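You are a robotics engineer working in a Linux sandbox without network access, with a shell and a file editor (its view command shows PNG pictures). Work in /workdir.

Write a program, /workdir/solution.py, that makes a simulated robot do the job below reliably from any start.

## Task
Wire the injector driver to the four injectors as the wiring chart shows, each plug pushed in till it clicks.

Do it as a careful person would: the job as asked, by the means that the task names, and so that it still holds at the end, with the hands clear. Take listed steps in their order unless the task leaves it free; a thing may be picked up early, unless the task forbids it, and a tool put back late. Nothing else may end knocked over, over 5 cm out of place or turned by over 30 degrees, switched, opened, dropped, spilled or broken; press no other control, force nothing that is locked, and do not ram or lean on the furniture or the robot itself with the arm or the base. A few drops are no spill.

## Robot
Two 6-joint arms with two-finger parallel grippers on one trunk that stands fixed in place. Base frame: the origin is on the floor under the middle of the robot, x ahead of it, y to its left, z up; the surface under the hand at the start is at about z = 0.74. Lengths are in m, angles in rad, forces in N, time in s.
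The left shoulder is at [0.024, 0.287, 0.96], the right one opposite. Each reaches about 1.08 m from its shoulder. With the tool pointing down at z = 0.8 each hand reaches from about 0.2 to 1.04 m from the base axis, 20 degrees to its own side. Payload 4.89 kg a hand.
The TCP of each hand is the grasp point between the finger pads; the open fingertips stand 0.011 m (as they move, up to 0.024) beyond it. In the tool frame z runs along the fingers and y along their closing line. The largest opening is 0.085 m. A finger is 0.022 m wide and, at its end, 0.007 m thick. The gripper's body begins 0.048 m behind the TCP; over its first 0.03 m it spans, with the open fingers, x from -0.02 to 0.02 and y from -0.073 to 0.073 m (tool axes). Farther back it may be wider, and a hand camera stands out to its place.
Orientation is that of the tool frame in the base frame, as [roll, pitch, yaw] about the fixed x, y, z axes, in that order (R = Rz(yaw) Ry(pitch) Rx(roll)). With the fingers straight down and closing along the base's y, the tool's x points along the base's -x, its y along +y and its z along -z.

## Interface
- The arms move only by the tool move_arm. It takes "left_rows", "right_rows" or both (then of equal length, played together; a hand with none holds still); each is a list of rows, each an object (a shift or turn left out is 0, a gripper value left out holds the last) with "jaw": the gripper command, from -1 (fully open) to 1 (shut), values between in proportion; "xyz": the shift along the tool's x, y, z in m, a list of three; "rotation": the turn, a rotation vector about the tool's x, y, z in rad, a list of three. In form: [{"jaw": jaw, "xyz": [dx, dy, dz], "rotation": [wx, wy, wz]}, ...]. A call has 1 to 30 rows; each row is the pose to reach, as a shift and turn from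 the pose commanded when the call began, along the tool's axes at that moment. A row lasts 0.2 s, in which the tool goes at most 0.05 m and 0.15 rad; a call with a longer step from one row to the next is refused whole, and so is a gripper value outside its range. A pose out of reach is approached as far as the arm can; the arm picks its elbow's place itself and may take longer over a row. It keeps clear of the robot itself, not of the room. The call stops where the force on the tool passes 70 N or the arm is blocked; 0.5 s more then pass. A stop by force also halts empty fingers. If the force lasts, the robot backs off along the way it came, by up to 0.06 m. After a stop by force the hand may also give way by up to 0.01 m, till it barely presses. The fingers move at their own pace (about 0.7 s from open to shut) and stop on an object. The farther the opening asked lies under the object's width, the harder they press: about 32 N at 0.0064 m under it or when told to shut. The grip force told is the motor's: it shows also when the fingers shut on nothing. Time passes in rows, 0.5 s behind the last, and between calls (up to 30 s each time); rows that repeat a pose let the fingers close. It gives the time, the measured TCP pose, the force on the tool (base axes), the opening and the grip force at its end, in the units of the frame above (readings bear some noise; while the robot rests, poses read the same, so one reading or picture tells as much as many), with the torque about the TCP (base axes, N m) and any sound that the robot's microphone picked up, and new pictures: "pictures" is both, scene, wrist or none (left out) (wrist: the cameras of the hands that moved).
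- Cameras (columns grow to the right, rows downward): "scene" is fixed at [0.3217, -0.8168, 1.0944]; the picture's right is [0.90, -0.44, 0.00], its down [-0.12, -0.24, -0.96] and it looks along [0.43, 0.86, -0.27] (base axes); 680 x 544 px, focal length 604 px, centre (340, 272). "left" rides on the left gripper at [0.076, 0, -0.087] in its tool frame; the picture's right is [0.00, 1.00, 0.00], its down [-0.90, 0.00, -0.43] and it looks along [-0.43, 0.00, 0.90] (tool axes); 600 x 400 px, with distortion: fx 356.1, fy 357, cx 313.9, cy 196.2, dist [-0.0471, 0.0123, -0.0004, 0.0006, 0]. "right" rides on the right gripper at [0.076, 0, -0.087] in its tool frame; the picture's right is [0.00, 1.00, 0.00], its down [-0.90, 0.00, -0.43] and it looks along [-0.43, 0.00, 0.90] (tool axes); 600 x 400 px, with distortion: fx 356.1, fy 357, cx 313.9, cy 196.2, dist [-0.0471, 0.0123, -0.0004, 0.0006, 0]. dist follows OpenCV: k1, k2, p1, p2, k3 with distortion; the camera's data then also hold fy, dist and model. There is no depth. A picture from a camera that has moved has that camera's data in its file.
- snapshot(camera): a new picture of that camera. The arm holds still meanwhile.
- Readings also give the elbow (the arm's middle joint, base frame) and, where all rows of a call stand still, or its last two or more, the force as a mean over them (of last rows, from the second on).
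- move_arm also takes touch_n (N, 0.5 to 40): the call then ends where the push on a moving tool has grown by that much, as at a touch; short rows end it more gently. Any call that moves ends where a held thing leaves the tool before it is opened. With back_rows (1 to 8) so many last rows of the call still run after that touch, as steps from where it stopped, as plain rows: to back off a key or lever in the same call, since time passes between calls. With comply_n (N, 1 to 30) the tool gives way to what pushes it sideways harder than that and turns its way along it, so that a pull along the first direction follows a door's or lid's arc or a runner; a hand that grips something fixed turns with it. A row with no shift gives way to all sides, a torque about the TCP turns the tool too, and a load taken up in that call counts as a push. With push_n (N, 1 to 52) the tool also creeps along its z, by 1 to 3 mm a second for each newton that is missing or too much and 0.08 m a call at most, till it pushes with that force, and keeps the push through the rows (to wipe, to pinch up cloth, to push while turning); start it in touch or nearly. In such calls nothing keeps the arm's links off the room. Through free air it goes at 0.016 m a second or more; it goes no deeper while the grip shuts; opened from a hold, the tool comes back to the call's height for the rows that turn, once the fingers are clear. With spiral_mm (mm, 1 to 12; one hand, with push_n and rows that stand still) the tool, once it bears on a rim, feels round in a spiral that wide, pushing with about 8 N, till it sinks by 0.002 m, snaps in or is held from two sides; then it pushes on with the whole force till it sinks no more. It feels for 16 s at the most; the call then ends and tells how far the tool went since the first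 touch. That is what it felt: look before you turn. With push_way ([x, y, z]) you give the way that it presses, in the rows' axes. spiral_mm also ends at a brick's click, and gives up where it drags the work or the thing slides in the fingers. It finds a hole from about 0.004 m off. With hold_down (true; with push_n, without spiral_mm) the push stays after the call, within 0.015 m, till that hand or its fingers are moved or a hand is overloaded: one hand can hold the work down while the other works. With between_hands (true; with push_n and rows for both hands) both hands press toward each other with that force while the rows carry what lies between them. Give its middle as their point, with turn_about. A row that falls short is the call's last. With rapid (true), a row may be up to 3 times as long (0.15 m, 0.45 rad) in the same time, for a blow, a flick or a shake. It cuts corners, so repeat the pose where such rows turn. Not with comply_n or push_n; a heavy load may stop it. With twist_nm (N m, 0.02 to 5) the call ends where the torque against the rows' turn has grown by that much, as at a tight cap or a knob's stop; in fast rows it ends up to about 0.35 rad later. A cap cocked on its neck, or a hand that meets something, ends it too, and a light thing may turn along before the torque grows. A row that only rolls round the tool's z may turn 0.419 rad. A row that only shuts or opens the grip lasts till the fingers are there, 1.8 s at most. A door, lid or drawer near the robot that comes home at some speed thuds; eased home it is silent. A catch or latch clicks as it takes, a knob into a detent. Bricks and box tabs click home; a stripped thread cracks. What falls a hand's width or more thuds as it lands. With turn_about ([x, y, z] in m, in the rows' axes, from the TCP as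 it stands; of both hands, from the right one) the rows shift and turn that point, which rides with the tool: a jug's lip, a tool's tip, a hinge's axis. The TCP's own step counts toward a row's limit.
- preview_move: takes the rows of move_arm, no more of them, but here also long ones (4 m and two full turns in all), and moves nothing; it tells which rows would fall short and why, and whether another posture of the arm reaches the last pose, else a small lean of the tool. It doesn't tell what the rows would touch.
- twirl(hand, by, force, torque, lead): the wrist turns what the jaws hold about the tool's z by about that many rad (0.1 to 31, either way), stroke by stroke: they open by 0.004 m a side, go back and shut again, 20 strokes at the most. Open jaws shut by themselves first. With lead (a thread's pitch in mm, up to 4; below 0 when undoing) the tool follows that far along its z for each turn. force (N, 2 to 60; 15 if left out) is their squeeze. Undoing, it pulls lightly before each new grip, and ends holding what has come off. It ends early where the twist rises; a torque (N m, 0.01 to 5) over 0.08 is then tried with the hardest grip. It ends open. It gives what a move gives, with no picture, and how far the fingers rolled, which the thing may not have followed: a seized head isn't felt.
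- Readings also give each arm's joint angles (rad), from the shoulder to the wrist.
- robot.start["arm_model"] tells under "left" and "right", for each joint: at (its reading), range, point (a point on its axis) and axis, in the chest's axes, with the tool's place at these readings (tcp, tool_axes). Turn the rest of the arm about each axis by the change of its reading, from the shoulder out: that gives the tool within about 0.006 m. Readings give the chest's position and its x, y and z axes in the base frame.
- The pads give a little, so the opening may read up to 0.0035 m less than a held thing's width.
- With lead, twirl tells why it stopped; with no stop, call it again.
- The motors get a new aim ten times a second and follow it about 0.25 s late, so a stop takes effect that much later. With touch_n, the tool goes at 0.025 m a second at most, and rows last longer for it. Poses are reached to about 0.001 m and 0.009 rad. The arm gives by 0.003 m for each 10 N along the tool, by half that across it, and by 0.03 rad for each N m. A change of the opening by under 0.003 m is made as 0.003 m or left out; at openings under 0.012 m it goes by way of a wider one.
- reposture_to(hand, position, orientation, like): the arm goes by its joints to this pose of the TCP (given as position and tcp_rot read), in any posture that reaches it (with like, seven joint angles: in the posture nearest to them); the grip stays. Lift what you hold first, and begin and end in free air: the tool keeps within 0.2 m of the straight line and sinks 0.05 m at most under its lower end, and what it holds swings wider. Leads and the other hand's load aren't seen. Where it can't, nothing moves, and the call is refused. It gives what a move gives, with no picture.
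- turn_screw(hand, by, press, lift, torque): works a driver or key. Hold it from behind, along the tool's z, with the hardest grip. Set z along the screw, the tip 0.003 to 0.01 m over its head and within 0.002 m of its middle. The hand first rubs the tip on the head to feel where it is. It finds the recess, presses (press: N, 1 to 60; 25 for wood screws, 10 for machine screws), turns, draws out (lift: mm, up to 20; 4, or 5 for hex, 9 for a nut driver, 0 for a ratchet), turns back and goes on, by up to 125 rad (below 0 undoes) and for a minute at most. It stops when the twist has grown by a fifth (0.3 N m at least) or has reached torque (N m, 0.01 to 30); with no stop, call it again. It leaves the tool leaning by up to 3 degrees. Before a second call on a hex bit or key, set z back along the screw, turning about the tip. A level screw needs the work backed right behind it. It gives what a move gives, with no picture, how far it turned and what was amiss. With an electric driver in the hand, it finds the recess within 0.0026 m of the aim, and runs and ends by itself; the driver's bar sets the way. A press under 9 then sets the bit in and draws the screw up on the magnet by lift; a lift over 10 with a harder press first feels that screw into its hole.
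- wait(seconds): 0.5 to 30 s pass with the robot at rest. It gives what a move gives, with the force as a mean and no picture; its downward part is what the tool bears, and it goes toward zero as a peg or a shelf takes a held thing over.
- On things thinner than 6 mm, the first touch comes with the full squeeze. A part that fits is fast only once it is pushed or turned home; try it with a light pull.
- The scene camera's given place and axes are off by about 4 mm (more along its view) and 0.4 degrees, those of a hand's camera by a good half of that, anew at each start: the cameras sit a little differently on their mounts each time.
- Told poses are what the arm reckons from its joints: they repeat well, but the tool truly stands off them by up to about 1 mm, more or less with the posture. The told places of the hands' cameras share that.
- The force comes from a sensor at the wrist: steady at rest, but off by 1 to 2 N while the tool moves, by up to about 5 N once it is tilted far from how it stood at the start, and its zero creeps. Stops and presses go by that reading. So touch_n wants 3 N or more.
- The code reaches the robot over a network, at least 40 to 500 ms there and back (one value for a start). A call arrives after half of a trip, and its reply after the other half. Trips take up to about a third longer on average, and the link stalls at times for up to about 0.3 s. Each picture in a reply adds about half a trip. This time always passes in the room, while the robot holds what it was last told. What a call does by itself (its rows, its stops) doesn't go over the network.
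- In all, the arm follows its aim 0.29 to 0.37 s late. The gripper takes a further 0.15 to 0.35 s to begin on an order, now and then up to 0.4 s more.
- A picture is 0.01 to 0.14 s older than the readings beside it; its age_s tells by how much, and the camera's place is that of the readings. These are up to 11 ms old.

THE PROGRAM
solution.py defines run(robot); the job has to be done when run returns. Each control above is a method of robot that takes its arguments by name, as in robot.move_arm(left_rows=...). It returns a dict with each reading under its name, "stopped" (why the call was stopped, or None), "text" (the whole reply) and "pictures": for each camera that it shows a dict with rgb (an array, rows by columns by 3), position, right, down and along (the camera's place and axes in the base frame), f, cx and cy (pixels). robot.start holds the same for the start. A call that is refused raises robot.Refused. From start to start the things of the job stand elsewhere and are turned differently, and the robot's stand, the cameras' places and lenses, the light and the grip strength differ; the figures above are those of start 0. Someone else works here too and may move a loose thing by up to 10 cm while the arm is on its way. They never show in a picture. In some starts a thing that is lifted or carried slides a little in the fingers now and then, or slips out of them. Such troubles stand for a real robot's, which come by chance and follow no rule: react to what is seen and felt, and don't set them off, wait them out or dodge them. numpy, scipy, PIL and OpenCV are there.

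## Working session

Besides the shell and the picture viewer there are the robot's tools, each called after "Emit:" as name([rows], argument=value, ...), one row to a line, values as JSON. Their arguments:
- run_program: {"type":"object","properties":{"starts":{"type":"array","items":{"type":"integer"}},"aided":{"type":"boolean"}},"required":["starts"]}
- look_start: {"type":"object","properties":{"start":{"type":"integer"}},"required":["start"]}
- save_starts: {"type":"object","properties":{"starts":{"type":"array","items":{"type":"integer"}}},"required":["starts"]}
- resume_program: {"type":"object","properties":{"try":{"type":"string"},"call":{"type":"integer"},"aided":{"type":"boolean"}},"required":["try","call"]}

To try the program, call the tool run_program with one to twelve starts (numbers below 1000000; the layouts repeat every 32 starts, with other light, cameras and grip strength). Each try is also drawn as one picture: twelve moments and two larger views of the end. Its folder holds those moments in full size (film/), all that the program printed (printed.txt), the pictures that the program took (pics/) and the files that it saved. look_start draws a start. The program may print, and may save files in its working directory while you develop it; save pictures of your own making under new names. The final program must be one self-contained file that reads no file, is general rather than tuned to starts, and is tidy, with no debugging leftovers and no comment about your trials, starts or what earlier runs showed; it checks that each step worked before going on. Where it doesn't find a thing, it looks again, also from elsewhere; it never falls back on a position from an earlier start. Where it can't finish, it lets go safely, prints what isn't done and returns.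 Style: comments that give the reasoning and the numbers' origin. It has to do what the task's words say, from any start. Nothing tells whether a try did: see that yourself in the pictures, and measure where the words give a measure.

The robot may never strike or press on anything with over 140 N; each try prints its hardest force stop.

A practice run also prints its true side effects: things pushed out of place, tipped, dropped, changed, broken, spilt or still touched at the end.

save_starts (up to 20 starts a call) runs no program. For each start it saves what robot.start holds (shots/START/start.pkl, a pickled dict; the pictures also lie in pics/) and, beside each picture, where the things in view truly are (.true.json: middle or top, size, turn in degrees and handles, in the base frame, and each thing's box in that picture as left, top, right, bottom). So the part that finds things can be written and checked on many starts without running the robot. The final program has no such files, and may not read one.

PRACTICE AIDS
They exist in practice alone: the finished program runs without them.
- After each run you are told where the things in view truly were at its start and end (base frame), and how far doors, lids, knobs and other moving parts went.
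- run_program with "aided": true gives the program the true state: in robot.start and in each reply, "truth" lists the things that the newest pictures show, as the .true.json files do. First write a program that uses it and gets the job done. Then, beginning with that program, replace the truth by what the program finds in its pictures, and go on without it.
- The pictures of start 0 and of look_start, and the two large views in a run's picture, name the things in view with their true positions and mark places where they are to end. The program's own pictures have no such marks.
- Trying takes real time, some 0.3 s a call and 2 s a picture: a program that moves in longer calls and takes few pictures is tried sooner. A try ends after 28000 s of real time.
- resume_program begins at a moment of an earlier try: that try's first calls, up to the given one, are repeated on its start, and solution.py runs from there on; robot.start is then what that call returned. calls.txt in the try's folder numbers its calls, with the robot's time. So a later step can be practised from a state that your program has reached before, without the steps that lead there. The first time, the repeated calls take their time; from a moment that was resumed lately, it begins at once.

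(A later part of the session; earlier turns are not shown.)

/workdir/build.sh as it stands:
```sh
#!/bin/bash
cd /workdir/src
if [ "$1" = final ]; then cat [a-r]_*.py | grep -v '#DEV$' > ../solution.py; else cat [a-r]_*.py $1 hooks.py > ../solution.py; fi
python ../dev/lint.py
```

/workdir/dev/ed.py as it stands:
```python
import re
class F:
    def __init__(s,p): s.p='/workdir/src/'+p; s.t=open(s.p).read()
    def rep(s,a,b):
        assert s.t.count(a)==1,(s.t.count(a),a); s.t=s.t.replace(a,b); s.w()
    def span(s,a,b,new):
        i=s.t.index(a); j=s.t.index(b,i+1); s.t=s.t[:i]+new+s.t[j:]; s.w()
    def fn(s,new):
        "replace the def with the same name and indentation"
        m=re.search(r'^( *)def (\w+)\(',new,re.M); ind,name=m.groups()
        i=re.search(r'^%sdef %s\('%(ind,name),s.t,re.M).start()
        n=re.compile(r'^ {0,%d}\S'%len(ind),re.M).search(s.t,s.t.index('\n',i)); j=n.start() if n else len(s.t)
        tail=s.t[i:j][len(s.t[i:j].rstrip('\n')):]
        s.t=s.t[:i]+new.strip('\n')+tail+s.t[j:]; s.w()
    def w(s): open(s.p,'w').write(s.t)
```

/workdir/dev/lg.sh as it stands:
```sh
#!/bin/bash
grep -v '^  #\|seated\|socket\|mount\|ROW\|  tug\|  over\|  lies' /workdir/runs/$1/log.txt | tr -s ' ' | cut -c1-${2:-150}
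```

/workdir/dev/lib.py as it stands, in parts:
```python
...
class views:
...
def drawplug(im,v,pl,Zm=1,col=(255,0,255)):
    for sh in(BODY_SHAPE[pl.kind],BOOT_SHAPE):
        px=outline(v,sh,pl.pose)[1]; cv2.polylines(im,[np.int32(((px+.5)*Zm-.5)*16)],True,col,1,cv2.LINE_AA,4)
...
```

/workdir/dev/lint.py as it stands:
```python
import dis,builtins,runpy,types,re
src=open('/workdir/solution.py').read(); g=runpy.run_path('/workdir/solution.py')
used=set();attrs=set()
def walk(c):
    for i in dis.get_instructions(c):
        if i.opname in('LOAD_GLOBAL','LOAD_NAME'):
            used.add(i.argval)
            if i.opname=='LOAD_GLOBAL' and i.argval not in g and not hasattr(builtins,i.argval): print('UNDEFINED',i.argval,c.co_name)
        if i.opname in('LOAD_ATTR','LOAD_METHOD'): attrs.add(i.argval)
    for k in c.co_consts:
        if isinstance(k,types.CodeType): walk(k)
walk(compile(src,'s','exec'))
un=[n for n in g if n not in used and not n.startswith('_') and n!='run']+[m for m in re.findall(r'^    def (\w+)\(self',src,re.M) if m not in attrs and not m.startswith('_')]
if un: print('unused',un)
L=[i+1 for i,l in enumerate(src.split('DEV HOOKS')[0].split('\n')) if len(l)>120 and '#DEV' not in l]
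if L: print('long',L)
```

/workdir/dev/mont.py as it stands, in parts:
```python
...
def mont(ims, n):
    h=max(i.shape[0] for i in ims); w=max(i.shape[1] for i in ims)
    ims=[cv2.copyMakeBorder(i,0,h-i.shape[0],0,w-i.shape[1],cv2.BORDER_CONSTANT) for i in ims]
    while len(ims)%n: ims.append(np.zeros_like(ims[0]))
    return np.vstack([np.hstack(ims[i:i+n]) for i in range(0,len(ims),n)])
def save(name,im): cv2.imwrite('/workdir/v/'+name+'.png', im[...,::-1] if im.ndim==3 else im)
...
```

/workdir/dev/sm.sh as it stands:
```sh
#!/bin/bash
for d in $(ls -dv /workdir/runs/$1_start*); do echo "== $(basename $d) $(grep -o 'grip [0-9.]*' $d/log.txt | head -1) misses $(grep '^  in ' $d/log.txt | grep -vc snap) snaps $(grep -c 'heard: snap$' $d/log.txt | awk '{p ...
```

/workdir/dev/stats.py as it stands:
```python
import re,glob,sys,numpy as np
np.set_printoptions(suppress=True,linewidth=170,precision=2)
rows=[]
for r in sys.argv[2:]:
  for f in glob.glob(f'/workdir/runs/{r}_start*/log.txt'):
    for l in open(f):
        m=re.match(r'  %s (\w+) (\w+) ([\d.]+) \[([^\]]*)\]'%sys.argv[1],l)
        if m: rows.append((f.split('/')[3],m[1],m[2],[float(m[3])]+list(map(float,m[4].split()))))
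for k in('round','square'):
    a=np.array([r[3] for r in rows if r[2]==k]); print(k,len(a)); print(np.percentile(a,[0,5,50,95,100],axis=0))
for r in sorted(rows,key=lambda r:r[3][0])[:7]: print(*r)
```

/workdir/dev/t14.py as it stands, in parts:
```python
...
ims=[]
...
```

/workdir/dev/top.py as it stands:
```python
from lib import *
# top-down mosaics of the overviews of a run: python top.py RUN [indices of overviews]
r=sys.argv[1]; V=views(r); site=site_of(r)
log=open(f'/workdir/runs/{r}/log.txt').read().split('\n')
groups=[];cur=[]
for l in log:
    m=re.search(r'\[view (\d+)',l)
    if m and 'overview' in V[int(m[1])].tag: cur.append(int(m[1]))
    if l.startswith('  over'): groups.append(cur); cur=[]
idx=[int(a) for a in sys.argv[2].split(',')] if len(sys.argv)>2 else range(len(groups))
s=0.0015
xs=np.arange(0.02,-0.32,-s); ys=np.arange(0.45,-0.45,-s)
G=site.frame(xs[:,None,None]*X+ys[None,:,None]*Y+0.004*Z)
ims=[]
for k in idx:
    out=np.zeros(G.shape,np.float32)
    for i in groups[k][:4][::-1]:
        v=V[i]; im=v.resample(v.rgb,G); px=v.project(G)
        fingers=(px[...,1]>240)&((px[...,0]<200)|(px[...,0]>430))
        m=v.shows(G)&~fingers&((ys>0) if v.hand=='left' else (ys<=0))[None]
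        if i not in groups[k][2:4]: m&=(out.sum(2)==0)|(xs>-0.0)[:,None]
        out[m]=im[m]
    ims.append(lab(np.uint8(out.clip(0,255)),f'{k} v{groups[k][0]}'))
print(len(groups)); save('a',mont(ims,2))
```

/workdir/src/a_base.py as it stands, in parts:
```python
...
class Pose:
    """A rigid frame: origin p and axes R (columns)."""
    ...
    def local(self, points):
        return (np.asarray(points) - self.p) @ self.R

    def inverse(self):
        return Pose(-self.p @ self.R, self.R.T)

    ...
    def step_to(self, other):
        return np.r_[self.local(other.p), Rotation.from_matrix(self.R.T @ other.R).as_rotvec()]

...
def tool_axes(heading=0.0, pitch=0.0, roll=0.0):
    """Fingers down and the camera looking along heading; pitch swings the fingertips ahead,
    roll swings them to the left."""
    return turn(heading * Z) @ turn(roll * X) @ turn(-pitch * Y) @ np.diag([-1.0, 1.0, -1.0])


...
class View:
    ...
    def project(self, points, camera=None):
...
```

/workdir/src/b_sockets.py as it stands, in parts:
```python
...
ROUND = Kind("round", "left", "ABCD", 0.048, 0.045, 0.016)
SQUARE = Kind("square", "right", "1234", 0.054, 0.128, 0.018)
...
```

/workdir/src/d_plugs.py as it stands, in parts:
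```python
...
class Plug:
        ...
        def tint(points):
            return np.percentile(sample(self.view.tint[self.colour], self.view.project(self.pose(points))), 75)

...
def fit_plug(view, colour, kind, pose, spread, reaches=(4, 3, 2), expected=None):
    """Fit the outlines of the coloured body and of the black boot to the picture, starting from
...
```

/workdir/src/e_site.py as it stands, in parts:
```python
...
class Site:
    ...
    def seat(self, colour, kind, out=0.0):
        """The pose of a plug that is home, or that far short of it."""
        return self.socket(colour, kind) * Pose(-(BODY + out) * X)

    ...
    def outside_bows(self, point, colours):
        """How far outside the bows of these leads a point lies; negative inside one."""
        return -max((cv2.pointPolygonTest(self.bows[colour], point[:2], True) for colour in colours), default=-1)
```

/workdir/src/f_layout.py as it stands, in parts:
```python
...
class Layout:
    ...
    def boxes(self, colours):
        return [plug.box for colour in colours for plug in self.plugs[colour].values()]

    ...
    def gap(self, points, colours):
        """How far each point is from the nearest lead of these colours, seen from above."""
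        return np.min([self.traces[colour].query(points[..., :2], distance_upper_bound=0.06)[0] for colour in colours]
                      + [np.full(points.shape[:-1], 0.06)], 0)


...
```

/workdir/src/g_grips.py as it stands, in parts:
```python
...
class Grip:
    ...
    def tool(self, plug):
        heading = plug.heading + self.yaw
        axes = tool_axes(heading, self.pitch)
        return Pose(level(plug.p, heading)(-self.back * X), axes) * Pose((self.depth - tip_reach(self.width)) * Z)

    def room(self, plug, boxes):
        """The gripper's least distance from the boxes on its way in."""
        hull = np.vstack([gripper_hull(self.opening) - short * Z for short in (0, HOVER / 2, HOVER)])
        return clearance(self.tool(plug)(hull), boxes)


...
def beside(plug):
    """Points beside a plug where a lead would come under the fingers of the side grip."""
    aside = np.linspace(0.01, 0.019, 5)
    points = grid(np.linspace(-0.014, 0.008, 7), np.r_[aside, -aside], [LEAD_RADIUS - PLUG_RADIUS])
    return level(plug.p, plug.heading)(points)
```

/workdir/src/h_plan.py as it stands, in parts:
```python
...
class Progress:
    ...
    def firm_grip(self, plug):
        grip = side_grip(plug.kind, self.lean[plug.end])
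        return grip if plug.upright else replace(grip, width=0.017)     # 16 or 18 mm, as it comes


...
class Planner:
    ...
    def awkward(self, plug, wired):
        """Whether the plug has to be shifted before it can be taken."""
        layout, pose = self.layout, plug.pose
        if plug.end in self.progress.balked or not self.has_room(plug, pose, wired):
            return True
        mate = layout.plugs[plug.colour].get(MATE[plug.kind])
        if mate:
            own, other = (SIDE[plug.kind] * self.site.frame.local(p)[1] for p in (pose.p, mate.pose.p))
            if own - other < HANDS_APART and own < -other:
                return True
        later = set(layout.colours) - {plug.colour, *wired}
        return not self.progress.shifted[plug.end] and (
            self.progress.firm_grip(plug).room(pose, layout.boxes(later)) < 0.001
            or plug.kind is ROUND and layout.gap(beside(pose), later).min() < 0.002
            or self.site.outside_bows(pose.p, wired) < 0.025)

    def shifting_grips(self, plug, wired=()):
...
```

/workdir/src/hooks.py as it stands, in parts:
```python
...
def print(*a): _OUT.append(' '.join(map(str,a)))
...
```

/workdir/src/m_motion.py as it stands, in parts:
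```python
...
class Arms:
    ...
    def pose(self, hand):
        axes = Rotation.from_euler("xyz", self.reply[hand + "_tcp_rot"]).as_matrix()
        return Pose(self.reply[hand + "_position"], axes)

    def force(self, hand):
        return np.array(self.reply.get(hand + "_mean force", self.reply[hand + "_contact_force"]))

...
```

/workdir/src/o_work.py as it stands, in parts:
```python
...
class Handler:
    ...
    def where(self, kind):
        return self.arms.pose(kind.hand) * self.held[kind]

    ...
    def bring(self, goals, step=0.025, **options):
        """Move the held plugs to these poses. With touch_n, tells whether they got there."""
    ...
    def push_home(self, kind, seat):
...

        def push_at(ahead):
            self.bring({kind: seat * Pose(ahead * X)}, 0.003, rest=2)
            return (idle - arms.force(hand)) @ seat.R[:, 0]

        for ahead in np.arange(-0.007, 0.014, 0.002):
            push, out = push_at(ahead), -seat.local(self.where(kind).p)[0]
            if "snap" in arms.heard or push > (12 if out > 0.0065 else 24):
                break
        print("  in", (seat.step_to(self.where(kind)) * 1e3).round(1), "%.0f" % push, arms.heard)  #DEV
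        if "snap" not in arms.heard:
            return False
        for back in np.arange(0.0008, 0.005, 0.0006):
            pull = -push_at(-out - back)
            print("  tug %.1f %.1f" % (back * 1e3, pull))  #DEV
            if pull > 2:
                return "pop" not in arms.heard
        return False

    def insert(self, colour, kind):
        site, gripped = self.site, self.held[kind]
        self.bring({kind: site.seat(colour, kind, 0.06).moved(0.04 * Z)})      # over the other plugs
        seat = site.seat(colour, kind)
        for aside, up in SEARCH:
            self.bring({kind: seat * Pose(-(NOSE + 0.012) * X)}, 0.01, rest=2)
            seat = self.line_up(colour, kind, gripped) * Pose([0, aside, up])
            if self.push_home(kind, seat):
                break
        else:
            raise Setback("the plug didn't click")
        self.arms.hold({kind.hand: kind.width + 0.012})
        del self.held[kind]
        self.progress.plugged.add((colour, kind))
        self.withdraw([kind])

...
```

Emit:
run_program(starts=[52,22,23,24,25,26,27,28,30,31])

```text
start 52: the program ran to its end; ended at 459 s after 362 calls; force stops 0; side effects: none; picture: runs/019_start52/film.png
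truly, at the start (base frame, m): red injector lead middle [0.717, -0.079, 0.744]; red round plug middle [0.665, 0.172, 0.748], turned 6.0 degrees; red square plug middle [0.772, -0.329, 0.748], turned -169.0 degrees; yellow injector lead middle [0.594, -0.106, 0.743]; yellow round plug middle [0.599, 0.151, 0.748], turned -1.0 degrees; yellow square plug middle [0.588, -0.363, 0.748], turned 179.0 degrees; green injector lead middle [0.71, -0.136, 0.744]; green round plug middle [0.747, 0.117, 0.748], turned -11.0 degrees; green square plug middle [0.714, -0.391, 0.748], turned -177.0 degrees; blue injector lead middle [0.68, -0.058, 0.743]; blue round plug middle [0.727, 0.193, 0.748], turned -9.0 degrees; blue square plug middle [0.639, -0.311, 0.748], turned 170.0 degrees
truly, at the end (base frame, m): red injector lead middle [0.696, -0.091, 0.785]; red round plug middle [0.801, 0.052, 0.785], turned -90.0 degrees; red square plug middle [0.801, -0.229, 0.868], turned -90.0 degrees; yellow injector lead middle [0.709, -0.168, 0.79]; yellow round plug middle [0.801, 0.004, 0.785], turned -90.0 degrees; yellow square plug middle [0.8, -0.336, 0.868], turned -92.0 degrees; green injector lead middle [0.706, -0.225, 0.796]; green round plug middle [0.801, -0.044, 0.784], turned -91.0 degrees; green square plug middle [0.801, -0.391, 0.868], turned -91.0 degrees; blue injector lead middle [0.68, -0.194, 0.789]; blue round plug middle [0.801, -0.092, 0.785], turned -90.0 degrees; blue square plug middle [0.801, -0.283, 0.868], turned -90.0 degrees; yellow inlet cap middle [0.733, 0.415, 0.749], turned -90.0 degrees; small drive hub middle [0.755, -0.765, 0.759], turned -90.0 degrees; red outlet cap middle [0.675, 0.47, 0.752], turned -90.0 degrees; large pilot ring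 middle [0.845, -0.765, 0.751], turned -90.0 degrees
All eight plugs have clicked and are home. | cpu 27

start 22: the program ran to its end; ended at 638 s after 473 calls; force stops 0; side effects: none; picture: runs/019_start22/film.png
truly, at the start (base frame, m): red injector lead middle [0.738, 0.142, 0.743]; red round plug middle [0.718, 0.399, 0.748], turned 4.0 degrees; red square plug middle [0.758, -0.114, 0.748], turned -175.0 degrees; yellow injector lead middle [0.615, 0.109, 0.743]; yellow round plug middle [0.624, 0.367, 0.748], turned -2.0 degrees; yellow square plug middle [0.606, -0.147, 0.748], turned 178.0 degrees; green injector lead middle [0.771, -0.039, 0.743]; green round plug middle [0.77, 0.218, 0.748], turned 0.0 degrees; green square plug middle [0.77, -0.297, 0.748], turned -180.0 degrees; blue injector lead middle [0.633, 0.04, 0.743]; blue round plug middle [0.64, 0.297, 0.748], turned -1.0 degrees; blue square plug middle [0.627, -0.217, 0.748], turned 179.0 degrees
truly, at the end (base frame, m): red injector lead middle [0.696, 0.109, 0.785]; red round plug middle [0.801, 0.252, 0.785], turned -90.0 degrees; red square plug middle [0.8, -0.029, 0.868], turned -90.0 degrees; yellow injector lead middle [0.707, 0.032, 0.794]; yellow round plug middle [0.801, 0.204, 0.785], turned -89.0 degrees; yellow square plug middle [0.8, -0.137, 0.868], turned -91.0 degrees; green injector lead middle [0.713, -0.035, 0.786]; green round plug middle [0.801, 0.155, 0.785], turned -88.0 degrees; green square plug middle [0.801, -0.191, 0.867], turned -92.0 degrees; blue injector lead middle [0.68, 0.007, 0.788]; blue round plug middle [0.801, 0.108, 0.785], turned -90.0 degrees; blue square plug middle [0.8, -0.083, 0.868], turned -90.0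 degrees; small drive hub middle [0.755, -0.565, 0.759], turned -90.0 degrees; large pilot ring middle [0.845, -0.565, 0.751], turned -90.0 degrees; seal tin middle [0.665, -0.63, 0.753], turned -90.0 degrees; large drive hub middle [0.755, -0.665, 0.761], turned -90.0 degrees
All eight plugs have clicked and are home. | cpu 35

start 23: the program ran to its end; ended at 412 s after 314 calls; force stops 0; side effects: none; picture: runs/019_start23/film.png
truly, at the start (base frame, m): red injector lead middle [0.677, -0.119, 0.743]; red round plug middle [0.63, 0.134, 0.748], turned 8.0 degrees; red square plug middle [0.727, -0.371, 0.748], turned -168.0 degrees; yellow injector lead middle [0.521, -0.218, 0.743]; yellow round plug middle [0.516, 0.037, 0.748], turned -2.0 degrees; yellow square plug middle [0.515, -0.473, 0.748], turned 176.0 degrees; green injector lead middle [0.677, -0.036, 0.743]; green round plug middle [0.621, 0.216, 0.748], turned 11.0 degrees; green square plug middle [0.731, -0.288, 0.748], turned -170.0 degrees; blue injector lead middle [0.528, -0.053, 0.744]; blue round plug middle [0.548, 0.203, 0.748], turned -4.0 degrees; blue square plug middle [0.487, -0.305, 0.748], turned 166.0 degrees; yellow inlet cap middle [0.683, 0.415, 0.749], turned -90.0 degrees; small drive hub middle [0.705, -0.765, 0.759], turned -90.0 degrees
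truly, at the end (base frame, m): red injector lead middle [0.644, -0.091, 0.787]; red round plug middle [0.751, 0.052, 0.785], turned -90.0 degrees; red square plug middle [0.751, -0.229, 0.868], turned -90.0 degrees; yellow injector lead middle [0.654, -0.168, 0.8]; yellow round plug middle [0.751, 0.004, 0.785], turned -89.0 degrees; yellow square plug middle [0.751, -0.337, 0.868], turned -91.0 degrees; green injector lead middle [0.659, -0.224, 0.793]; green round plug middle [0.751, -0.044, 0.785], turned -90.0 degrees; green square plug middle [0.751, -0.39, 0.868], turned -91.0 degrees; blue injector lead middle [0.631, -0.194, 0.785]; blue round plug middle [0.751, -0.092, 0.785], turned -90.0 degrees; blue square plug middle [0.751, -0.283, 0.868], turned -90.0 degrees; yellow inlet cap middle [0.683, 0.415, 0.749], turned -90.0 degrees; small drive hub middle [0.705, -0.765, 0.759], turned -90.0 degrees; brass restrictor middle [0.758, 0.439, 0.757], turned -90.0 degrees; red outlet cap middle [0.625, 0.47, 0.752], turned -90.0 degrees
All eight plugs have clicked and are home. | cpu 23

start 24: the program ran to its end; ended at 449 s after 342 calls; force stops 0; side effects: none; picture: runs/019_start24/film.png
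truly, at the start (base frame, m): red injector lead middle [0.782, 0.037, 0.743]; red round plug middle [0.799, 0.294, 0.748], turned -4.0 degrees; red square plug middle [0.765, -0.219, 0.748], turned 176.0 degrees; yellow injector lead middle [0.63, 0.048, 0.744]; yellow round plug middle [0.65, 0.303, 0.748], turned -8.0 degrees; yellow square plug middle [0.585, -0.202, 0.748], turned 163.0 degrees; green injector lead middle [0.742, -0.026, 0.743]; green round plug middle [0.739, 0.231, 0.748], turned 1.0 degrees; green square plug middle [0.745, -0.283, 0.748], turned -179.0 degrees; blue injector lead middle [0.606, -0.038, 0.743]; blue round plug middle [0.608, 0.21, 0.748], turned -11.0 degrees; blue square plug middle [0.605, -0.284, 0.748], turned 157.0 degrees; yellow inlet cap middle [0.733, 0.515, 0.749], turned -90.0 degrees; red outlet cap middle [0.675, 0.57, 0.752], turned -90.0 degrees; red outlet cap middle [0.733, 0.57, 0.752], turned -90.0 degrees; brass restrictor middle [0.808, 0.539, 0.757], turned -90.0 degrees
truly, at the end (base frame, m): red injector lead middle [0.696, 0.007, 0.783]; red round plug middle [0.8, 0.152, 0.785], turned -90.0 degrees; red square plug middle [0.8, -0.129, 0.868], turned -90.0 degrees; yellow injector lead middle [0.703, -0.067, 0.798]; yellow round plug middle [0.8, 0.104, 0.785], turned -89.0 degrees; yellow square plug middle [0.8, -0.237, 0.868], turned -91.0 degrees; green injector lead middle [0.704, -0.122, 0.804]; green round plug middle [0.801, 0.056, 0.785], turned -90.0 degrees; green square plug middle [0.801, -0.291, 0.868], turned -91.0 degrees; blue injector lead middle [0.68, -0.093, 0.79]; blue round plug middle [0.801, 0.008, 0.785], turned -90.0 degrees; blue square plug middle [0.801, -0.183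, 0.868], turned -90.0 degrees; yellow inlet cap middle [0.733, 0.515, 0.749], turned -90.0 degrees; small drive hub middle [0.755, -0.665, 0.759], turned -90.0 degrees; brass restrictor middle [0.808, 0.539, 0.757], turned -90.0 degrees; red outlet cap middle [0.675, 0.57, 0.752], turned -90.0 degrees
All eight plugs have clicked and are home. | cpu 25

start 25: the program ran to its end; ended at 398 s after 298 calls; force stops 0; side effects: none; picture: runs/019_start25/film.png
truly, at the start (base frame, m): red injector lead middle [0.636, 0.013, 0.743]; red round plug middle [0.638, 0.271, 0.748], turned 0.0 degrees; red square plug middle [0.634, -0.243, 0.748], turned 180.0 degrees; yellow injector lead middle [0.565, 0.117, 0.744]; yellow round plug middle [0.618, 0.37, 0.748], turned -10.0 degrees; yellow square plug middle [0.52, -0.136, 0.748], turned 176.0 degrees; green injector lead middle [0.674, 0.045, 0.743]; green round plug middle [0.674, 0.303, 0.748], turned 0.0 degrees; green square plug middle [0.674, -0.212, 0.748], turned 180.0 degrees; blue injector lead middle [0.562, 0.009, 0.744]; blue round plug middle [0.581, 0.265, 0.748], turned -7.0 degrees; blue square plug middle [0.541, -0.246, 0.748], turned 176.0 degrees
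truly, at the end (base frame, m): red injector lead middle [0.645, 0.109, 0.786]; red round plug middle [0.751, 0.252, 0.785], turned -90.0 degrees; red square plug middle [0.751, -0.029, 0.868], turned -90.0 degrees; yellow injector lead middle [0.657, 0.032, 0.792]; yellow round plug middle [0.75, 0.204, 0.785], turned -90.0 degrees; yellow square plug middle [0.75, -0.137, 0.868], turned -91.0 degrees; green injector lead middle [0.651, -0.023, 0.808]; green round plug middle [0.751, 0.156, 0.785], turned -89.0 degrees; green square plug middle [0.75, -0.191, 0.868], turned -90.0 degrees; blue injector lead middle [0.631, 0.006, 0.785]; blue round plug middle [0.751, 0.108, 0.785], turned -89.0 degrees; blue square plug middle [0.751, -0.083, 0.868], turned -90.0 degrees; small drive hub middle [0.705, -0.565, 0.759], turned -90.0 degrees; large pilot ring middle [0.795, -0.565, 0.751], turned -90.0 degrees; seal tin middle [0.615, -0.63, 0.753], turned -90.0 degrees; large drive hub middle [0.705, -0.665, 0.761], turned -90.0 degrees
All eight plugs have clicked and are home. | cpu 21

start 26: the program ran to its end; ended at 469 s after 359 calls; force stops 0; side effects: none; picture: runs/019_start26/film.png
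truly, at the start (base frame, m): red injector lead middle [0.629, -0.028, 0.743]; red round plug middle [0.572, 0.223, 0.748], turned 14.0 degrees; red square plug middle [0.686, -0.278, 0.748], turned -167.0 degrees; yellow injector lead middle [0.566, -0.106, 0.743]; yellow round plug middle [0.526, 0.147, 0.747], turned 22.0 degrees; yellow square plug middle [0.564, -0.362, 0.748], turned 178.0 degrees; green injector lead middle [0.763, 0.0, 0.743]; green round plug middle [0.778, 0.256, 0.748], turned -6.0 degrees; green square plug middle [0.767, -0.257, 0.748], turned -178.0 degrees; blue injector lead middle [0.718, -0.222, 0.743]; blue round plug middle [0.651, 0.026, 0.748], turned 16.0 degrees; blue square plug middle [0.788, -0.47, 0.748], turned -164.0 degrees
truly, at the end (base frame, m): red injector lead middle [0.694, -0.041, 0.786]; red round plug middle [0.8, 0.102, 0.785], turned -90.0 degrees; red square plug middle [0.801, -0.179, 0.868], turned -90.0 degrees; yellow injector lead middle [0.708, -0.118, 0.793]; yellow round plug middle [0.801, 0.054, 0.785], turned -90.0 degrees; yellow square plug middle [0.8, -0.287, 0.868], turned -91.0 degrees; green injector lead middle [0.709, -0.175, 0.793]; green round plug middle [0.801, 0.006, 0.785], turned -89.0 degrees; blue injector lead middle [0.68, -0.144, 0.787]; blue round plug middle [0.8, -0.042, 0.785], turned -90.0 degrees; blue square plug middle [0.801, -0.233, 0.868], turned -90.0 degrees; yellow inlet cap middle [0.733, 0.465, 0.749], turned -90.0 degrees; small drive hub middle [0.755, -0.715, 0.759], turned -90.0 degrees; brass restrictor middle [0.808, 0.489, 0.757], turned -90.0 degrees; red outlet cap middle [0.675, 0.52, 0.752], turned -90.0 degrees; large pilot ring middle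 [0.845, -0.715, 0.751], turned -90.0 degrees
All eight plugs have clicked and are home. | cpu 28

start 27: the program ran to its end; ended at 418 s after 288 calls; force stops 0; side effects: none; picture: runs/019_start27/film.png
truly, at the start (base frame, m): red injector lead middle [0.733, 0.091, 0.743]; red round plug middle [0.693, 0.346, 0.748], turned 9.0 degrees; red square plug middle [0.772, -0.163, 0.748], turned -171.0 degrees; yellow injector lead middle [0.654, -0.106, 0.744]; yellow round plug middle [0.754, 0.118, 0.748], turned -40.0 degrees; yellow square plug middle [0.636, -0.358, 0.748], turned -178.0 degrees; green injector lead middle [0.633, 0.05, 0.743]; green round plug middle [0.603, 0.306, 0.748], turned 5.0 degrees; green square plug middle [0.665, -0.205, 0.748], turned -173.0 degrees; blue injector lead middle [0.564, 0.061, 0.743]; blue round plug middle [0.558, 0.319, 0.748], turned 1.0 degrees; blue square plug middle [0.57, -0.196, 0.748], turned -179.0 degrees; yellow inlet cap middle [0.733, 0.565, 0.749], turned -90.0 degrees; red outlet cap middle [0.675, 0.62, 0.752], turned -90.0 degrees; brass restrictor middle [0.808, 0.589, 0.757], turned -90.0 degrees; red outlet cap middle [0.733, 0.62, 0.752], turned -90.0 degrees
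truly, at the end (base frame, m): red injector lead middle [0.695, 0.059, 0.784]; red round plug middle [0.8, 0.202, 0.785], turned -90.0 degrees; red square plug middle [0.8, -0.079, 0.868], turned -90.0 degrees; yellow injector lead middle [0.707, -0.018, 0.795]; yellow round plug middle [0.801, 0.154, 0.785], turned -90.0 degrees; yellow square plug middle [0.8, -0.187, 0.868], turned -90.0 degrees; green injector lead middle [0.703, -0.072, 0.803]; green round plug middle [0.8, 0.106, 0.785], turned -90.0 degrees; green square plug middle [0.801, -0.241, 0.868], turned -91.0 degrees; blue injector lead middle [0.679, -0.043, 0.789]; blue round plug middle [0.8, 0.058, 0.784], turned -90.0 degrees; blue square plug middle [0.8, -0.133, 0.868], turned -90.0 degrees; yellow inlet cap middle [0.733, 0.565, 0.749], turned -90.0 degrees; small drive hub middle [0.755, -0.615, 0.759], turned -90.0 degrees; brass restrictor middle [0.808, 0.589, 0.757], turned -90.0 degrees; large pilot ring middle [0.845, -0.615, 0.751], turned -90.0 degrees
All eight plugs have clicked and are home. | cpu 23

start 28: the program ran to its end; ended at 497 s after 342 calls; force stops 0; side effects: none; picture: runs/019_start28/film.png
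truly, at the start (base frame, m): red injector lead middle [0.645, -0.092, 0.743]; red round plug middle [0.665, 0.165, 0.748], turned -4.0 degrees; red square plug middle [0.625, -0.348, 0.748], turned 176.0 degrees; yellow injector lead middle [0.49, 0.051, 0.743]; yellow round plug middle [0.471, 0.308, 0.748], turned 4.0 degrees; yellow square plug middle [0.508, -0.205, 0.748], turned -176.0 degrees; green injector lead middle [0.603, 0.088, 0.743]; green round plug middle [0.571, 0.343, 0.748], turned 8.0 degrees; green square plug middle [0.622, -0.168, 0.748], turned -179.0 degrees; blue injector lead middle [0.566, 0.017, 0.743]; blue round plug middle [0.519, 0.27, 0.748], turned 10.0 degrees; blue square plug middle [0.612, -0.236, 0.748], turned -170.0 degrees
truly, at the end (base frame, m): red injector lead middle [0.597, 0.057, 0.783]; red round plug middle [0.701, 0.202, 0.785], turned -90.0 degrees; red square plug middle [0.7, -0.079, 0.868], turned -90.0 degrees; yellow injector lead middle [0.604, -0.017, 0.799]; yellow round plug middle [0.7, 0.154, 0.785], turned -90.0 degrees; yellow square plug middle [0.701, -0.187, 0.868], turned -91.0 degrees; green injector lead middle [0.603, -0.071, 0.804]; green round plug middle [0.701, 0.106, 0.785], turned -90.0 degrees; green square plug middle [0.7, -0.241, 0.868], turned -91.0 degrees; blue injector lead middle [0.579, -0.043, 0.791]; blue round plug middle [0.7, 0.058, 0.785], turned -90.0 degrees; blue square plug middle [0.701, -0.133, 0.868], turned -90.0 degrees; yellow inlet cap middle [0.633, 0.565, 0.749], turned -90.0 degrees; small drive hub middle [0.655, -0.615, 0.759], turned -90.0 degrees; large pilot ring middle [0.745, -0.615, 0.751], turned -90.0 degrees; red outlet cap middle [0.575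, 0.62, 0.752], turned -90.0 degrees
All eight plugs have clicked and are home. | cpu 32

start 30: the program ran to its end; ended at 409 s after 294 calls; force stops 0; side effects: none; picture: runs/019_start30/film.png
truly, at the start (base frame, m): red injector lead middle [0.703, 0.07, 0.743]; red round plug middle [0.694, 0.327, 0.748], turned -3.0 degrees; red square plug middle [0.714, -0.187, 0.748], turned -178.0 degrees; yellow injector lead middle [0.698, 0.087, 0.745]; yellow round plug middle [0.745, 0.339, 0.748], turned 0.0 degrees; yellow square plug middle [0.613, -0.155, 0.748], turned 164.0 degrees; green injector lead middle [0.772, -0.012, 0.743]; green round plug middle [0.754, 0.245, 0.748], turned 4.0 degrees; green square plug middle [0.79, -0.268, 0.748], turned -176.0 degrees; blue injector lead middle [0.659, 0.005, 0.743]; blue round plug middle [0.647, 0.26, 0.748], turned 3.0 degrees; blue square plug middle [0.674, -0.25, 0.748], turned 178.0 degrees
truly, at the end (base frame, m): red injector lead middle [0.746, 0.059, 0.785]; red round plug middle [0.851, 0.202, 0.785], turned -90.0 degrees; red square plug middle [0.851, -0.079, 0.868], turned -90.0 degrees; yellow injector lead middle [0.757, -0.017, 0.795]; yellow round plug middle [0.851, 0.154, 0.785], turned -90.0 degrees; yellow square plug middle [0.85, -0.187, 0.868], turned -91.0 degrees; green injector lead middle [0.759, -0.074, 0.793]; green round plug middle [0.851, 0.106, 0.785], turned -90.0 degrees; green square plug middle [0.851, -0.241, 0.868], turned -91.0 degrees; blue injector lead middle [0.73, -0.044, 0.788]; blue round plug middle [0.851, 0.058, 0.785], turned -90.0 degrees; blue square plug middle [0.85, -0.133, 0.868], turned -90.0 degrees;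 yellow inlet cap middle [0.783, 0.565, 0.749], turned -90.0 degrees; small drive hub middle [0.805, -0.615, 0.759], turned -90.0 degrees; brass restrictor middle [0.858, 0.589, 0.757], turned -90.0 degrees; red outlet cap middle [0.725, 0.62, 0.752], turned -90.0 degrees
All eight plugs have clicked and are home. | cpu 21

start 31: the program ran to its end; ended at 538 s after 346 calls; force stops 0; side effects: none; picture: runs/019_start31/film.png
truly, at the start (base frame, m): red injector lead middle [0.569, 0.059, 0.745]; red round plug middle [0.593, 0.315, 0.748], turned -2.0 degrees; red square plug middle [0.57, -0.197, 0.748], turned -167.0 degrees; yellow injector lead middle [0.467, 0.027, 0.743]; yellow round plug middle [0.464, 0.284, 0.748], turned 1.0 degrees; yellow square plug middle [0.471, -0.23, 0.748], turned -179.0 degrees; green injector lead middle [0.663, 0.1, 0.743]; green round plug middle [0.684, 0.357, 0.748], turned -6.0 degrees; green square plug middle [0.664, -0.157, 0.748], turned -177.0 degrees; blue injector lead middle [0.625, -0.154, 0.743]; blue round plug middle [0.551, 0.093, 0.748], turned 16.0 degrees; blue square plug middle [0.691, -0.403, 0.748], turned -165.0 degrees; small drive hub middle [0.655, -0.615, 0.759], turned -90.0 degrees
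truly, at the end (base frame, m): red injector lead middle [0.598, 0.06, 0.784]; red round plug middle [0.701, 0.202, 0.785], turned -90.0 degrees; red square plug middle [0.701, -0.079, 0.868], turned -91.0 degrees; yellow injector lead middle [0.605, -0.017, 0.797]; yellow round plug middle [0.701, 0.154, 0.785], turned -90.0 degrees; yellow square plug middle [0.701, -0.187, 0.868], turned -91.0 degrees; green injector lead middle [0.609, -0.074, 0.792]; green round plug middle [0.701, 0.106, 0.785], turned -90.0 degrees; green square plug middle [0.699, -0.241, 0.868], turned -91.0 degrees; blue injector lead middle [0.579, -0.043, 0.789]; blue round plug middle [0.7, 0.058, 0.785], turned -90.0 degrees; blue square plug middle [0.7, -0.133, 0.868], turned -90.0 degrees; yellow inlet cap middle [0.633, 0.565, 0.749], turned -90.0 degrees; small drive hub middle [0.655, -0.615, 0.759], turned -90.0 degrees; brass restrictor middle [0.708, 0.589, 0.757], turned -90.0 degrees; red outlet cap middle [0.575, 0.62, 0.752], turned -90.0 degrees
All eight plugs have clicked and are home. | cpu 28
```

```bash
cd /workdir; dev/sm.sh 019 14; grep -A12 'held green square' runs/019_start31/log.txt | grep -v '^  #' ; grep 'seated green square' runs/019_start31/log.txt; python dev/stats.py seated 019
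```

```text
== 019_start22 grip 21.1 misses 0 snaps 10
drag red square yaw 90 [ -57. -146.] to [ -90. -140.]
drag green round yaw -90 [-44. 188.] to [-120. 170.]
drag red square yaw 90 [ -92. -141.] to [-160. -170.]
 #154 t194 shift !! stopped in row 3 (right hand): touch
 #155 t195 shift !! stopped in row 1 (right hand): touch
RESEAT green square
 #180 t224 bring !! heard: pop
drag red square yaw 90 [-120. -163.] to [-160. -170.]
 #226 t278 shift !! stopped in row 3 (right hand): touch
 #227 t280 shift !! stopped in row 1 (right hand): touch
RESEAT green square
 #253 t310 bring !! heard: pop
drag red square yaw 90 [-128. -163.] to [-160. -170.]
== 019_start23 grip 41.9 misses 0 snaps 8
drag green square yaw 90 pitch 18 back 0 [ -32. -120.] to [ -90. -125.]
drag red square yaw 90 pitch 18 back 0 [ -36. -203.] to [-160. -200.]
== 019_start24 grip 30.7 misses 0 snaps 8
drag red square yaw 90 [ -50. -150.] to [-110. -140.]
drag green square yaw 90 [ -69. -214.] to [ -90. -215.]
drag green square yaw 90 [ -91. -215.] to [-120. -215.]
== 019_start25 grip 28.9 misses 0 snaps 8
drag green square yaw 90 [ -89. -244.] to [-110. -245.]
== 019_start26 grip 37.8 misses 0 snaps 8
drag green square yaw 90 [ -46. -139.] to [-100. -215.]
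drag red square yaw 90 [-127. -160.] to [-170. -170.]
SETBACK yellow lead: a plug has slid in the fingers.
 #175 t207 let_go !! stopped in row 1 (right hand): touch
== 019_start27 grip 26.9 misses 0 snaps 8
drag red square yaw 90 [ -40. -144.] to [-110. -245.]
== 019_start28 grip 33.9 misses 0 snaps 8
drag red round yaw -90 [-49. 185.] to [-80. 185.]
drag blue square yaw 90 [-102. -218.] to [-150. -230.]
drag green square yaw 90 [ -92. -149.] to [-110. -260.]
== 019_start30 grip 38.5 misses 0 snaps 8
drag green round yaw -90 [-111. 264.] to [-90. 260.]
== 019_start31 grip 25.1 misses 0 snaps 8
drag green square yaw 90 [ -48. -138.] to [-120. -140.]
drag blue round yaw -90 [-166. 112.] to [-220. 140.]
drag blue square yaw 90 [ -32. -338.] to [ -50. -350.]
== 019_start52 grip 29.6 misses 2 snaps 8
drag red square yaw 90 [ -42. -161.] to [ -60. -350.]
SETBACK green lead: a plug has tipped in the fingers.
drag red round yaw -90 [-143. 159.] to [-160. 155.]
  held green square 0.77 [ 0.7 -0.  -0.1  3.9  8.7 -4.5] True was [-3.0, 0.0, 17.7] grip 25.1
  socket green square 0.98 [-0.  -0.1  0.2]
  in [-0.2  0.3 -0.  -1.7  8.7 -3.1] 10 heard: snap
  tug 0.8 2.9
  seated green square 0.91 [ 0.1  0.3 -0.3]
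  seated green square 0.92 [-0.1  0.1 -0.3]
  seated green square 0.93 [-0.1  0.5 -0.3]
  seated green square 0.93 [-0.4  0.7 -0.3]
  seated green square 0.92 [-0.5  0.7 -0.4]
  seated green square 0.93 [-0.2  0.4 -0.3]
round 123
[[ 0.85 -1.8  -1.1  -0.4 ]
 [ 0.89 -0.6  -0.9  -0.4 ]
 [ 0.95  0.2  -0.1  -0.2 ]
 [ 0.96  1.1   0.59  0.1 ]
 [ 0.97  1.3   0.7   0.3 ]]
square 124
[[ 0.47 -3.2  -0.4  -0.5 ]
 [ 0.8  -0.79 -0.18 -0.4 ]
 [ 0.91  0.4   0.2  -0.2 ]
 [ 0.95  0.9   0.78  0.  ]
 [ 0.97  1.4   3.6   0.  ]]
019_start22 green square [0.47, -3.2, 3.3, -0.5]
019_start22 green square [0.75, -3.1, 3.6, -0.5]
019_start22 green square [0.75, -3.1, 3.6, -0.5]
019_start31 blue square [0.77, 0.4, 0.2, -0.2]
019_start24 yellow square [0.78, -0.6, 0.1, -0.2]
019_start26 yellow square [0.8, -0.1, 0.4, -0.3]
019_start26 yellow square [0.8, -0.3, 0.5, -0.3]
```

```bash
cd /workdir; dev/lg.sh 019_start22 110 | grep -v 'slide\|crowd\|hover\|held' | head -30; grep '  over' runs/019_start22/log.txt | head -3; n=$(grep -n 'held green square' runs/019_start31/log.txt | head -1 | cut -d: -f1); sed -n "$((n+2)),$((n+13))p" runs/019_start31/log.txt | cut -c1-120; cd dev; python top.py 019_start22 0,2,3,4,5,6
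```

```text
 pitch [0, 0, 0, 0, 0, 0, 0, 0]
 order ('red', 'yellow', 'green', 'blue') 0.34 2
drag red square yaw 90 pitch 10 back 0 [ -57. -146.] to [ -90. -140.]
 order ('green', 'red', 'yellow', 'blue') 0.2 1
drag green round yaw -90 pitch 10 back 0 [-44. 188.] to [-120. 170.]
 order ('green', 'red', 'yellow', 'blue') 0.0 0
 in [ 0.5 0.3 -0.2 1.6 7.7 1.4] 10 heard: snap
 in [ 0.1 -0.3 0.1 0.8 7.6 3.4] 10 heard: snap
 order ('yellow', 'red', 'blue') 0.23 1
drag red square yaw 90 pitch 10 back 0 [ -92. -141.] to [-160. -170.]
RESEAT green square
 in [-0.2 -0.1 -0.1 -0.4 9. -1.2] 12 heard: snap
 order ('yellow', 'red', 'blue') 0.17 1
drag red square yaw 90 pitch 10 back 0 [-120. -163.] to [-160. -170.]
RESEAT green square
 in [ 1. -0. -0.4 -3.8 9. 0.7] 9 heard: snap
 order ('yellow', 'red', 'blue') 0.17 1
drag red square yaw 90 pitch 10 back 0 [-128. -163.] to [-160. -170.]
 order ('yellow', 'red', 'blue') 0.0 0
 in [ 0.4 -0. -0. -3.5 8.5 -0.1] 11 heard: snap
 in [ 1.1 -0.6 -0.2 -3.1 6. 3.2] 9 heard: snap
 order ('red', 'blue') 0.0 0
 in [ 2.7 -0.1 0. -3.1 13.1 -2.1] 10 heard: snap
 in [ 0.3 -0.6 -0.2 0.2 7.9 1.4] 9 heard: snap
 order ('blue',) 0.0 0
 in [ 0.1 0.2 0.2 0.3 7.1 -4.3] 10 heard: snap
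 in [ 0.2 -0.5 0.1 -5.1 14.3 -2.1] 9 heard: snap
All eight plugs have clicked and are home.
  over {}
  over {}
  over {'gr': 4}
  #87 t113 settle | r [683.7 -241.4 887.0] e[0.4 -0.5 0.0] a4 F[0.0 0.1 -0.3] w17.9
  #88 t115 bring | r [689.9 -240.9 886.9] e[-0.4 0.0 -0.1] a4 F[-1.5 -0.3 0.3] w17.9
  #89 t117 bring | r [691.2 -241.0 886.7] e[-1.1 -0.1 -0.3] a5 F[-4.7 -0.3 0.6] w17.9
  #90 t119 bring | r [692.8 -240.9 887.0] e[-1.5 0.0 0.0] a7 F[-6.6 -0.4 0.5] w17.9
  #91 t120 bring | r [693.6 -240.7 887.0] e[-2.7 0.2 0.0] a10 F[-9.6 -1.2 1.4] w17.9
  #92 t122 bring | r [694.4 -240.7 886.8] e[-3.9 0.2 -0.2] a13 F[-12.4 -0.9 1.7] w17.9
  #93 t124 bring | r [697.3 -240.6 887.0] e[-3.0 0.3 0.0] a9 F[-10.1 -0.5 1.7] w17.9 !! heard: snap
  in [-0.2  0.3 -0.  -1.7  8.7 -3.1] 10 heard: snap
  #94 t125 bring | r [697.1 -240.6 886.8] e[0.8 0.3 -0.2] a4 F[2.9 1.4 -0.5] w17.9
  tug 0.8 2.9
  #95 t128 insert | r [697.1 -240.6 886.8] e[0.8 0.3 -0.2] a4 F[0.1 0.3 1.0] w30.0
  #96 t130 withdraw | r [589.0 -359.3 1014.2] e[0.3 0.0 0.6] a4 F[0.0 0.0 -0.1] w30.0
9
```

View /workdir/v/a.png

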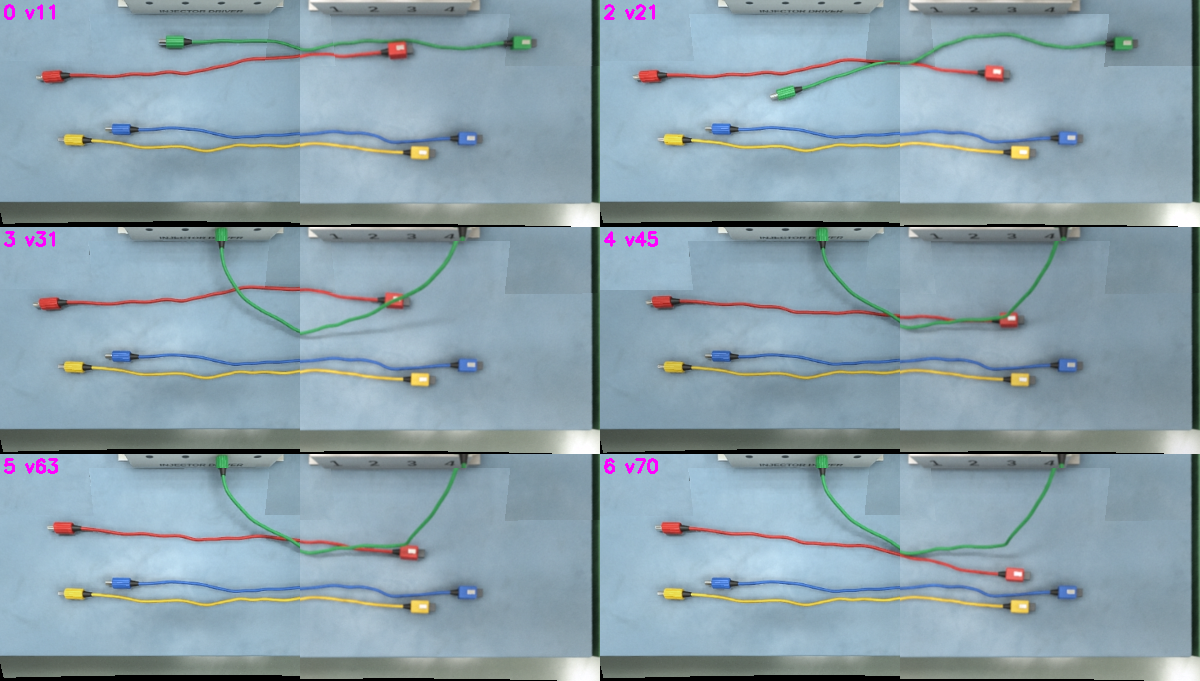

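```bash
cd /workdir/dev; python - <<'E'
from ed import *
f=F('h_plan.py')
f.rep('''        later = set(layout.colours) - {plug.colour, *wired}
        return not self.progress.shifted[plug.end] and (
            self.progress.firm_grip(plug).room(pose, layout.boxes(later)) < 0.001
            or plug.kind is ROUND and layout.gap(beside(pose), later).min() < 0.002
            or self.site.outside_bows(pose.p, wired) < 0.025)
''','''        if self.site.outside_bows(pose.p, wired) < 0.025:
            return self.progress.shifted[plug.end] < 4
        later = set(layout.colours) - {plug.colour, *wired}
        return not self.progress.shifted[plug.end] and (
            self.progress.firm_grip(plug).room(pose, layout.boxes(later)) < 0.001
            or plug.kind is ROUND and layout.gap(beside(pose), later).min() < 0.002)
''')
f=F('o_work.py')
f.span('''        def push_at(ahead):
''','''    def insert(self''','''        def push_at(ahead):
            """The push, and how far the plug stands out, when the hand aims this far past home."""
            self.bring({kind: seat * Pose(ahead * X)}, 0.003, rest=2)
            return (idle - arms.force(hand)) @ seat.R[:, 0], -seat.local(self.where(kind).p)[0]

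        for ahead in np.arange(-0.007, 0.014, 0.002):
            push, out = push_at(ahead)
            if "snap" in arms.heard or push > (12 if out > 0.0065 else 24):
                break
        print("  in", (seat.step_to(self.where(kind)) * 1e3).round(1), "%.0f" % push, arms.heard)  #DEV
        if "snap" not in arms.heard:
            return False
        push, out = push_at(ahead + 0.002)      # it can click a millimetre short of its stop
        print("  on %.1f %.0f" % (-out * 1e3, push))  #DEV
        for back in np.arange(0.0008, 0.005, 0.0006):
            push, _ = push_at(-out - back)
            print("  tug %.1f %.1f" % (back * 1e3, -push))  #DEV
            if push < -2:
                return "pop" not in arms.heard
        return False

''')
E
cd ..; ./build.sh; grep -h '  tug' runs/019*/log.txt | awk '$3>2{print $3}' | sort -n | awk '{a[NR]=$1}END{print a[1],a[int(NR/2)],a[NR-1],a[NR]}'; grep 'slide\|held\|^  in\|^Once' runs/019_start52/log.txt | head -12 | tr -s ' ' | cut -c1-100;  grep 'slide' runs/019_start26/log.txt | tr -s ' ' | grep yellow; grep -h slide runs/019*/log.txt | tr -d '[]' | awk '$9>60||$9<-60||$7>2||$7<-2' | tr -s ' '
```

```text
2.1 2.8 6.1 7.0
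 slide yellow square 0.81 [ 1.3 -0.1 -1.4 0.7 -38.6 -3. ]
 held yellow square 0.83 [ 0.4 -0.1 -0.4 3. -21.3 -6.1] True was [-3.1, -0.0, 17.2] grip 29.6
 in [ 0.5 0.4 -0.6 2.5 8.7 1.3] 10 heard: snap
 slide yellow round 0.71 [ -0.1 -0.2 -0.1 -1.6 -16.4 -6.1]
 held yellow round 0.71 [ -0.1 -0.2 -0. -1.5 -15.6 -6.1] False was [-3.0, 0.0, 16.9] grip 28.9
 in [ 0.6 -0.6 -0.1 4. 3.4 -3.8] 10 heard: snap
 slide green square 0.75 [ 0. -0.1 -0.5 3.1 -29.2 -5.9]
 held green square 0.74 [ -0.2 -0.2 -0.2 3.6 -24.4 -7.1] True was [-3.1, -0.0, 16.7] grip 29.2
 in [ 0.2 -0.2 0.1 1.9 3.6 -1.8] 11 heard: snap
 slide green round 0.49 [-1.3 -0.1 2.6 -0.4 -5.1 -3.7]
 held green round 0.48 [ 0.7 -0.2 0.2 -0.7 -44.5 -3.8] False was [-3.2, -0.0, 17.6] grip 28.6
 in [-9. -0.7 0.6 -2.4 7.5 0.7] 19 
 slide yellow square 0.79 [ -1.9 -0.3 -5.9 2.4 -297.5 -11. ]
 slide yellow square 0.71 [ 2.3 -0.2 -2.3 3.8 -53.1 -0.5]
 slide yellow round 0.7 [ 0.3 -0.2 0.6 -1.9 -1.2 -8.9]
 slide green square 0.78 1.9 -0.1 -2.1 6.7 -111. -2.9
 slide green square 0.78 2.5 -0.1 -3.2 4.2 -146.1 -7.1
 slide yellow square 0.81 0.7 -0.2 -0.3 5.5 -68.8 -9.9
 slide red square 0.8 0.3 -0.2 -0.1 5.7 -75.9 -10.3
 slide red round 0.77 0.7 -0.3 -0.7 -1.3 -86.5 -10.8
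 slide yellow square 0.79 -1.9 -0.3 -5.9 2.4 -297.5 -11. 
 slide yellow square 0.71 2.3 -0.2 -2.3 3.8 -53.1 -0.5
 slide blue square 0.71 0.3 -0.2 -1.2 6.3 -67.4 -13.2
 slide red square 0.75 1.8 -0.2 -2.1 5.2 -127.6 1.8
 slide red round 0.64 -0.3 -0.1 -0.1 -0.8 -71.8 -5.3
 slide blue square 0.62 2.5 -0.3 -3.4 5.4 -49.7 -6.7
 slide yellow square 0.81 0.4 -0.1 -3.4 3. -247. -3. 
 slide yellow round 0.7 1.9 -0.2 -1.6 -0.9 -92.4 -1.2
 slide green round 0.49 -1.3 -0.1 2.6 -0.4 -5.1 -3.7
 slide green round 0.52 -0.2 -0.2 1. -0.4 -87.9 -4.6
 slide green round 0.58 0.2 -0.4 0.3 -0.4 -98.8 -15.3
 slide green round 0.5 -1.7 -0.1 1.9 -0.5 82. -2.6
 slide red square 0.83 0.4 -0.2 -1.1 4.8 -96. -7.9
```

```bash
cd /workdir/dev; sed -i 's/np.arange(0.0008, 0.005, 0.0006)/np.arange(0.0003, 0.005, 0.0006)/' ../src/o_work.py; cat > t18.py <<'E'
from t14 import *
for r,col,kind,pick in (('019_start52','green',ROUND,[0,1,2,3]),):
    V=views(r); H=[h for h in held_list2(r) if h[1]==col and h[2] is kind]
    for k in pick:
        n,_,_,was,ok=H[k]; v=V[n]; g=Pose(was,tool_axes().T)
        p=fit_plug(v,col,kind,v.tool*g,np.array([0.004,0.0003,0.003,0.01,0.3,0.01]),(10,5,3,2))
        print(r,n,ok,round(p.quality,2),round(p.misfit,3),(g.step_to(v.tool.inverse()*p.pose)*1e3).round(1))
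        for src in (v.raw,np.uint8(np.dstack([v.tint[col]*4]*3).clip(0,255))):
            im=cv2.resize(src,None,fx=3,fy=3,interpolation=cv2.INTER_CUBIC); drawplug(im,v,p,3)
            u,w=np.int32(v.project(p.pose.p)*3); ims.append(im[w-220:w+200,u-120:u+120])
save('a',mont(ims[:6],6))
E
cat >> t14.py <<'E'
def held_list2(r):
    log=open(f'/workdir/runs/{r}/log.txt').read().split('\n'); out=[]
    for i,l in enumerate(log):
        if l.startswith('  held'):
            n=int(re.search(r'view (\d+)',log[i-1]+log[i-2])[1]); w=l.split(); was=np.array(eval(re.search(r'was (\[.*?\])',l)[1]))/1e3
            res=next((x for x in log[i+1:] if x.startswith(('  in ','Once'))),'')
            out.append((n,w[1],ROUND if w[2]=='round' else SQUARE,was,'snap' in res))
    return out
E
python t18.py
```

```text
019_start52 33 False 0.49 1.067 [-1.3 -0.1  2.6 -0.4 -5.2 -3.7]
019_start52 34 False 0.52 0.967 [ -0.3  -0.2   1.   -0.4 -87.9  -4.7]
019_start52 35 False 0.58 0.983 [  0.2  -0.4   0.3  -0.5 -99.  -15.1]
019_start52 43 True 0.5 1.053 [-1.7 -0.1  1.9 -0.5 82.  -2.6]
```

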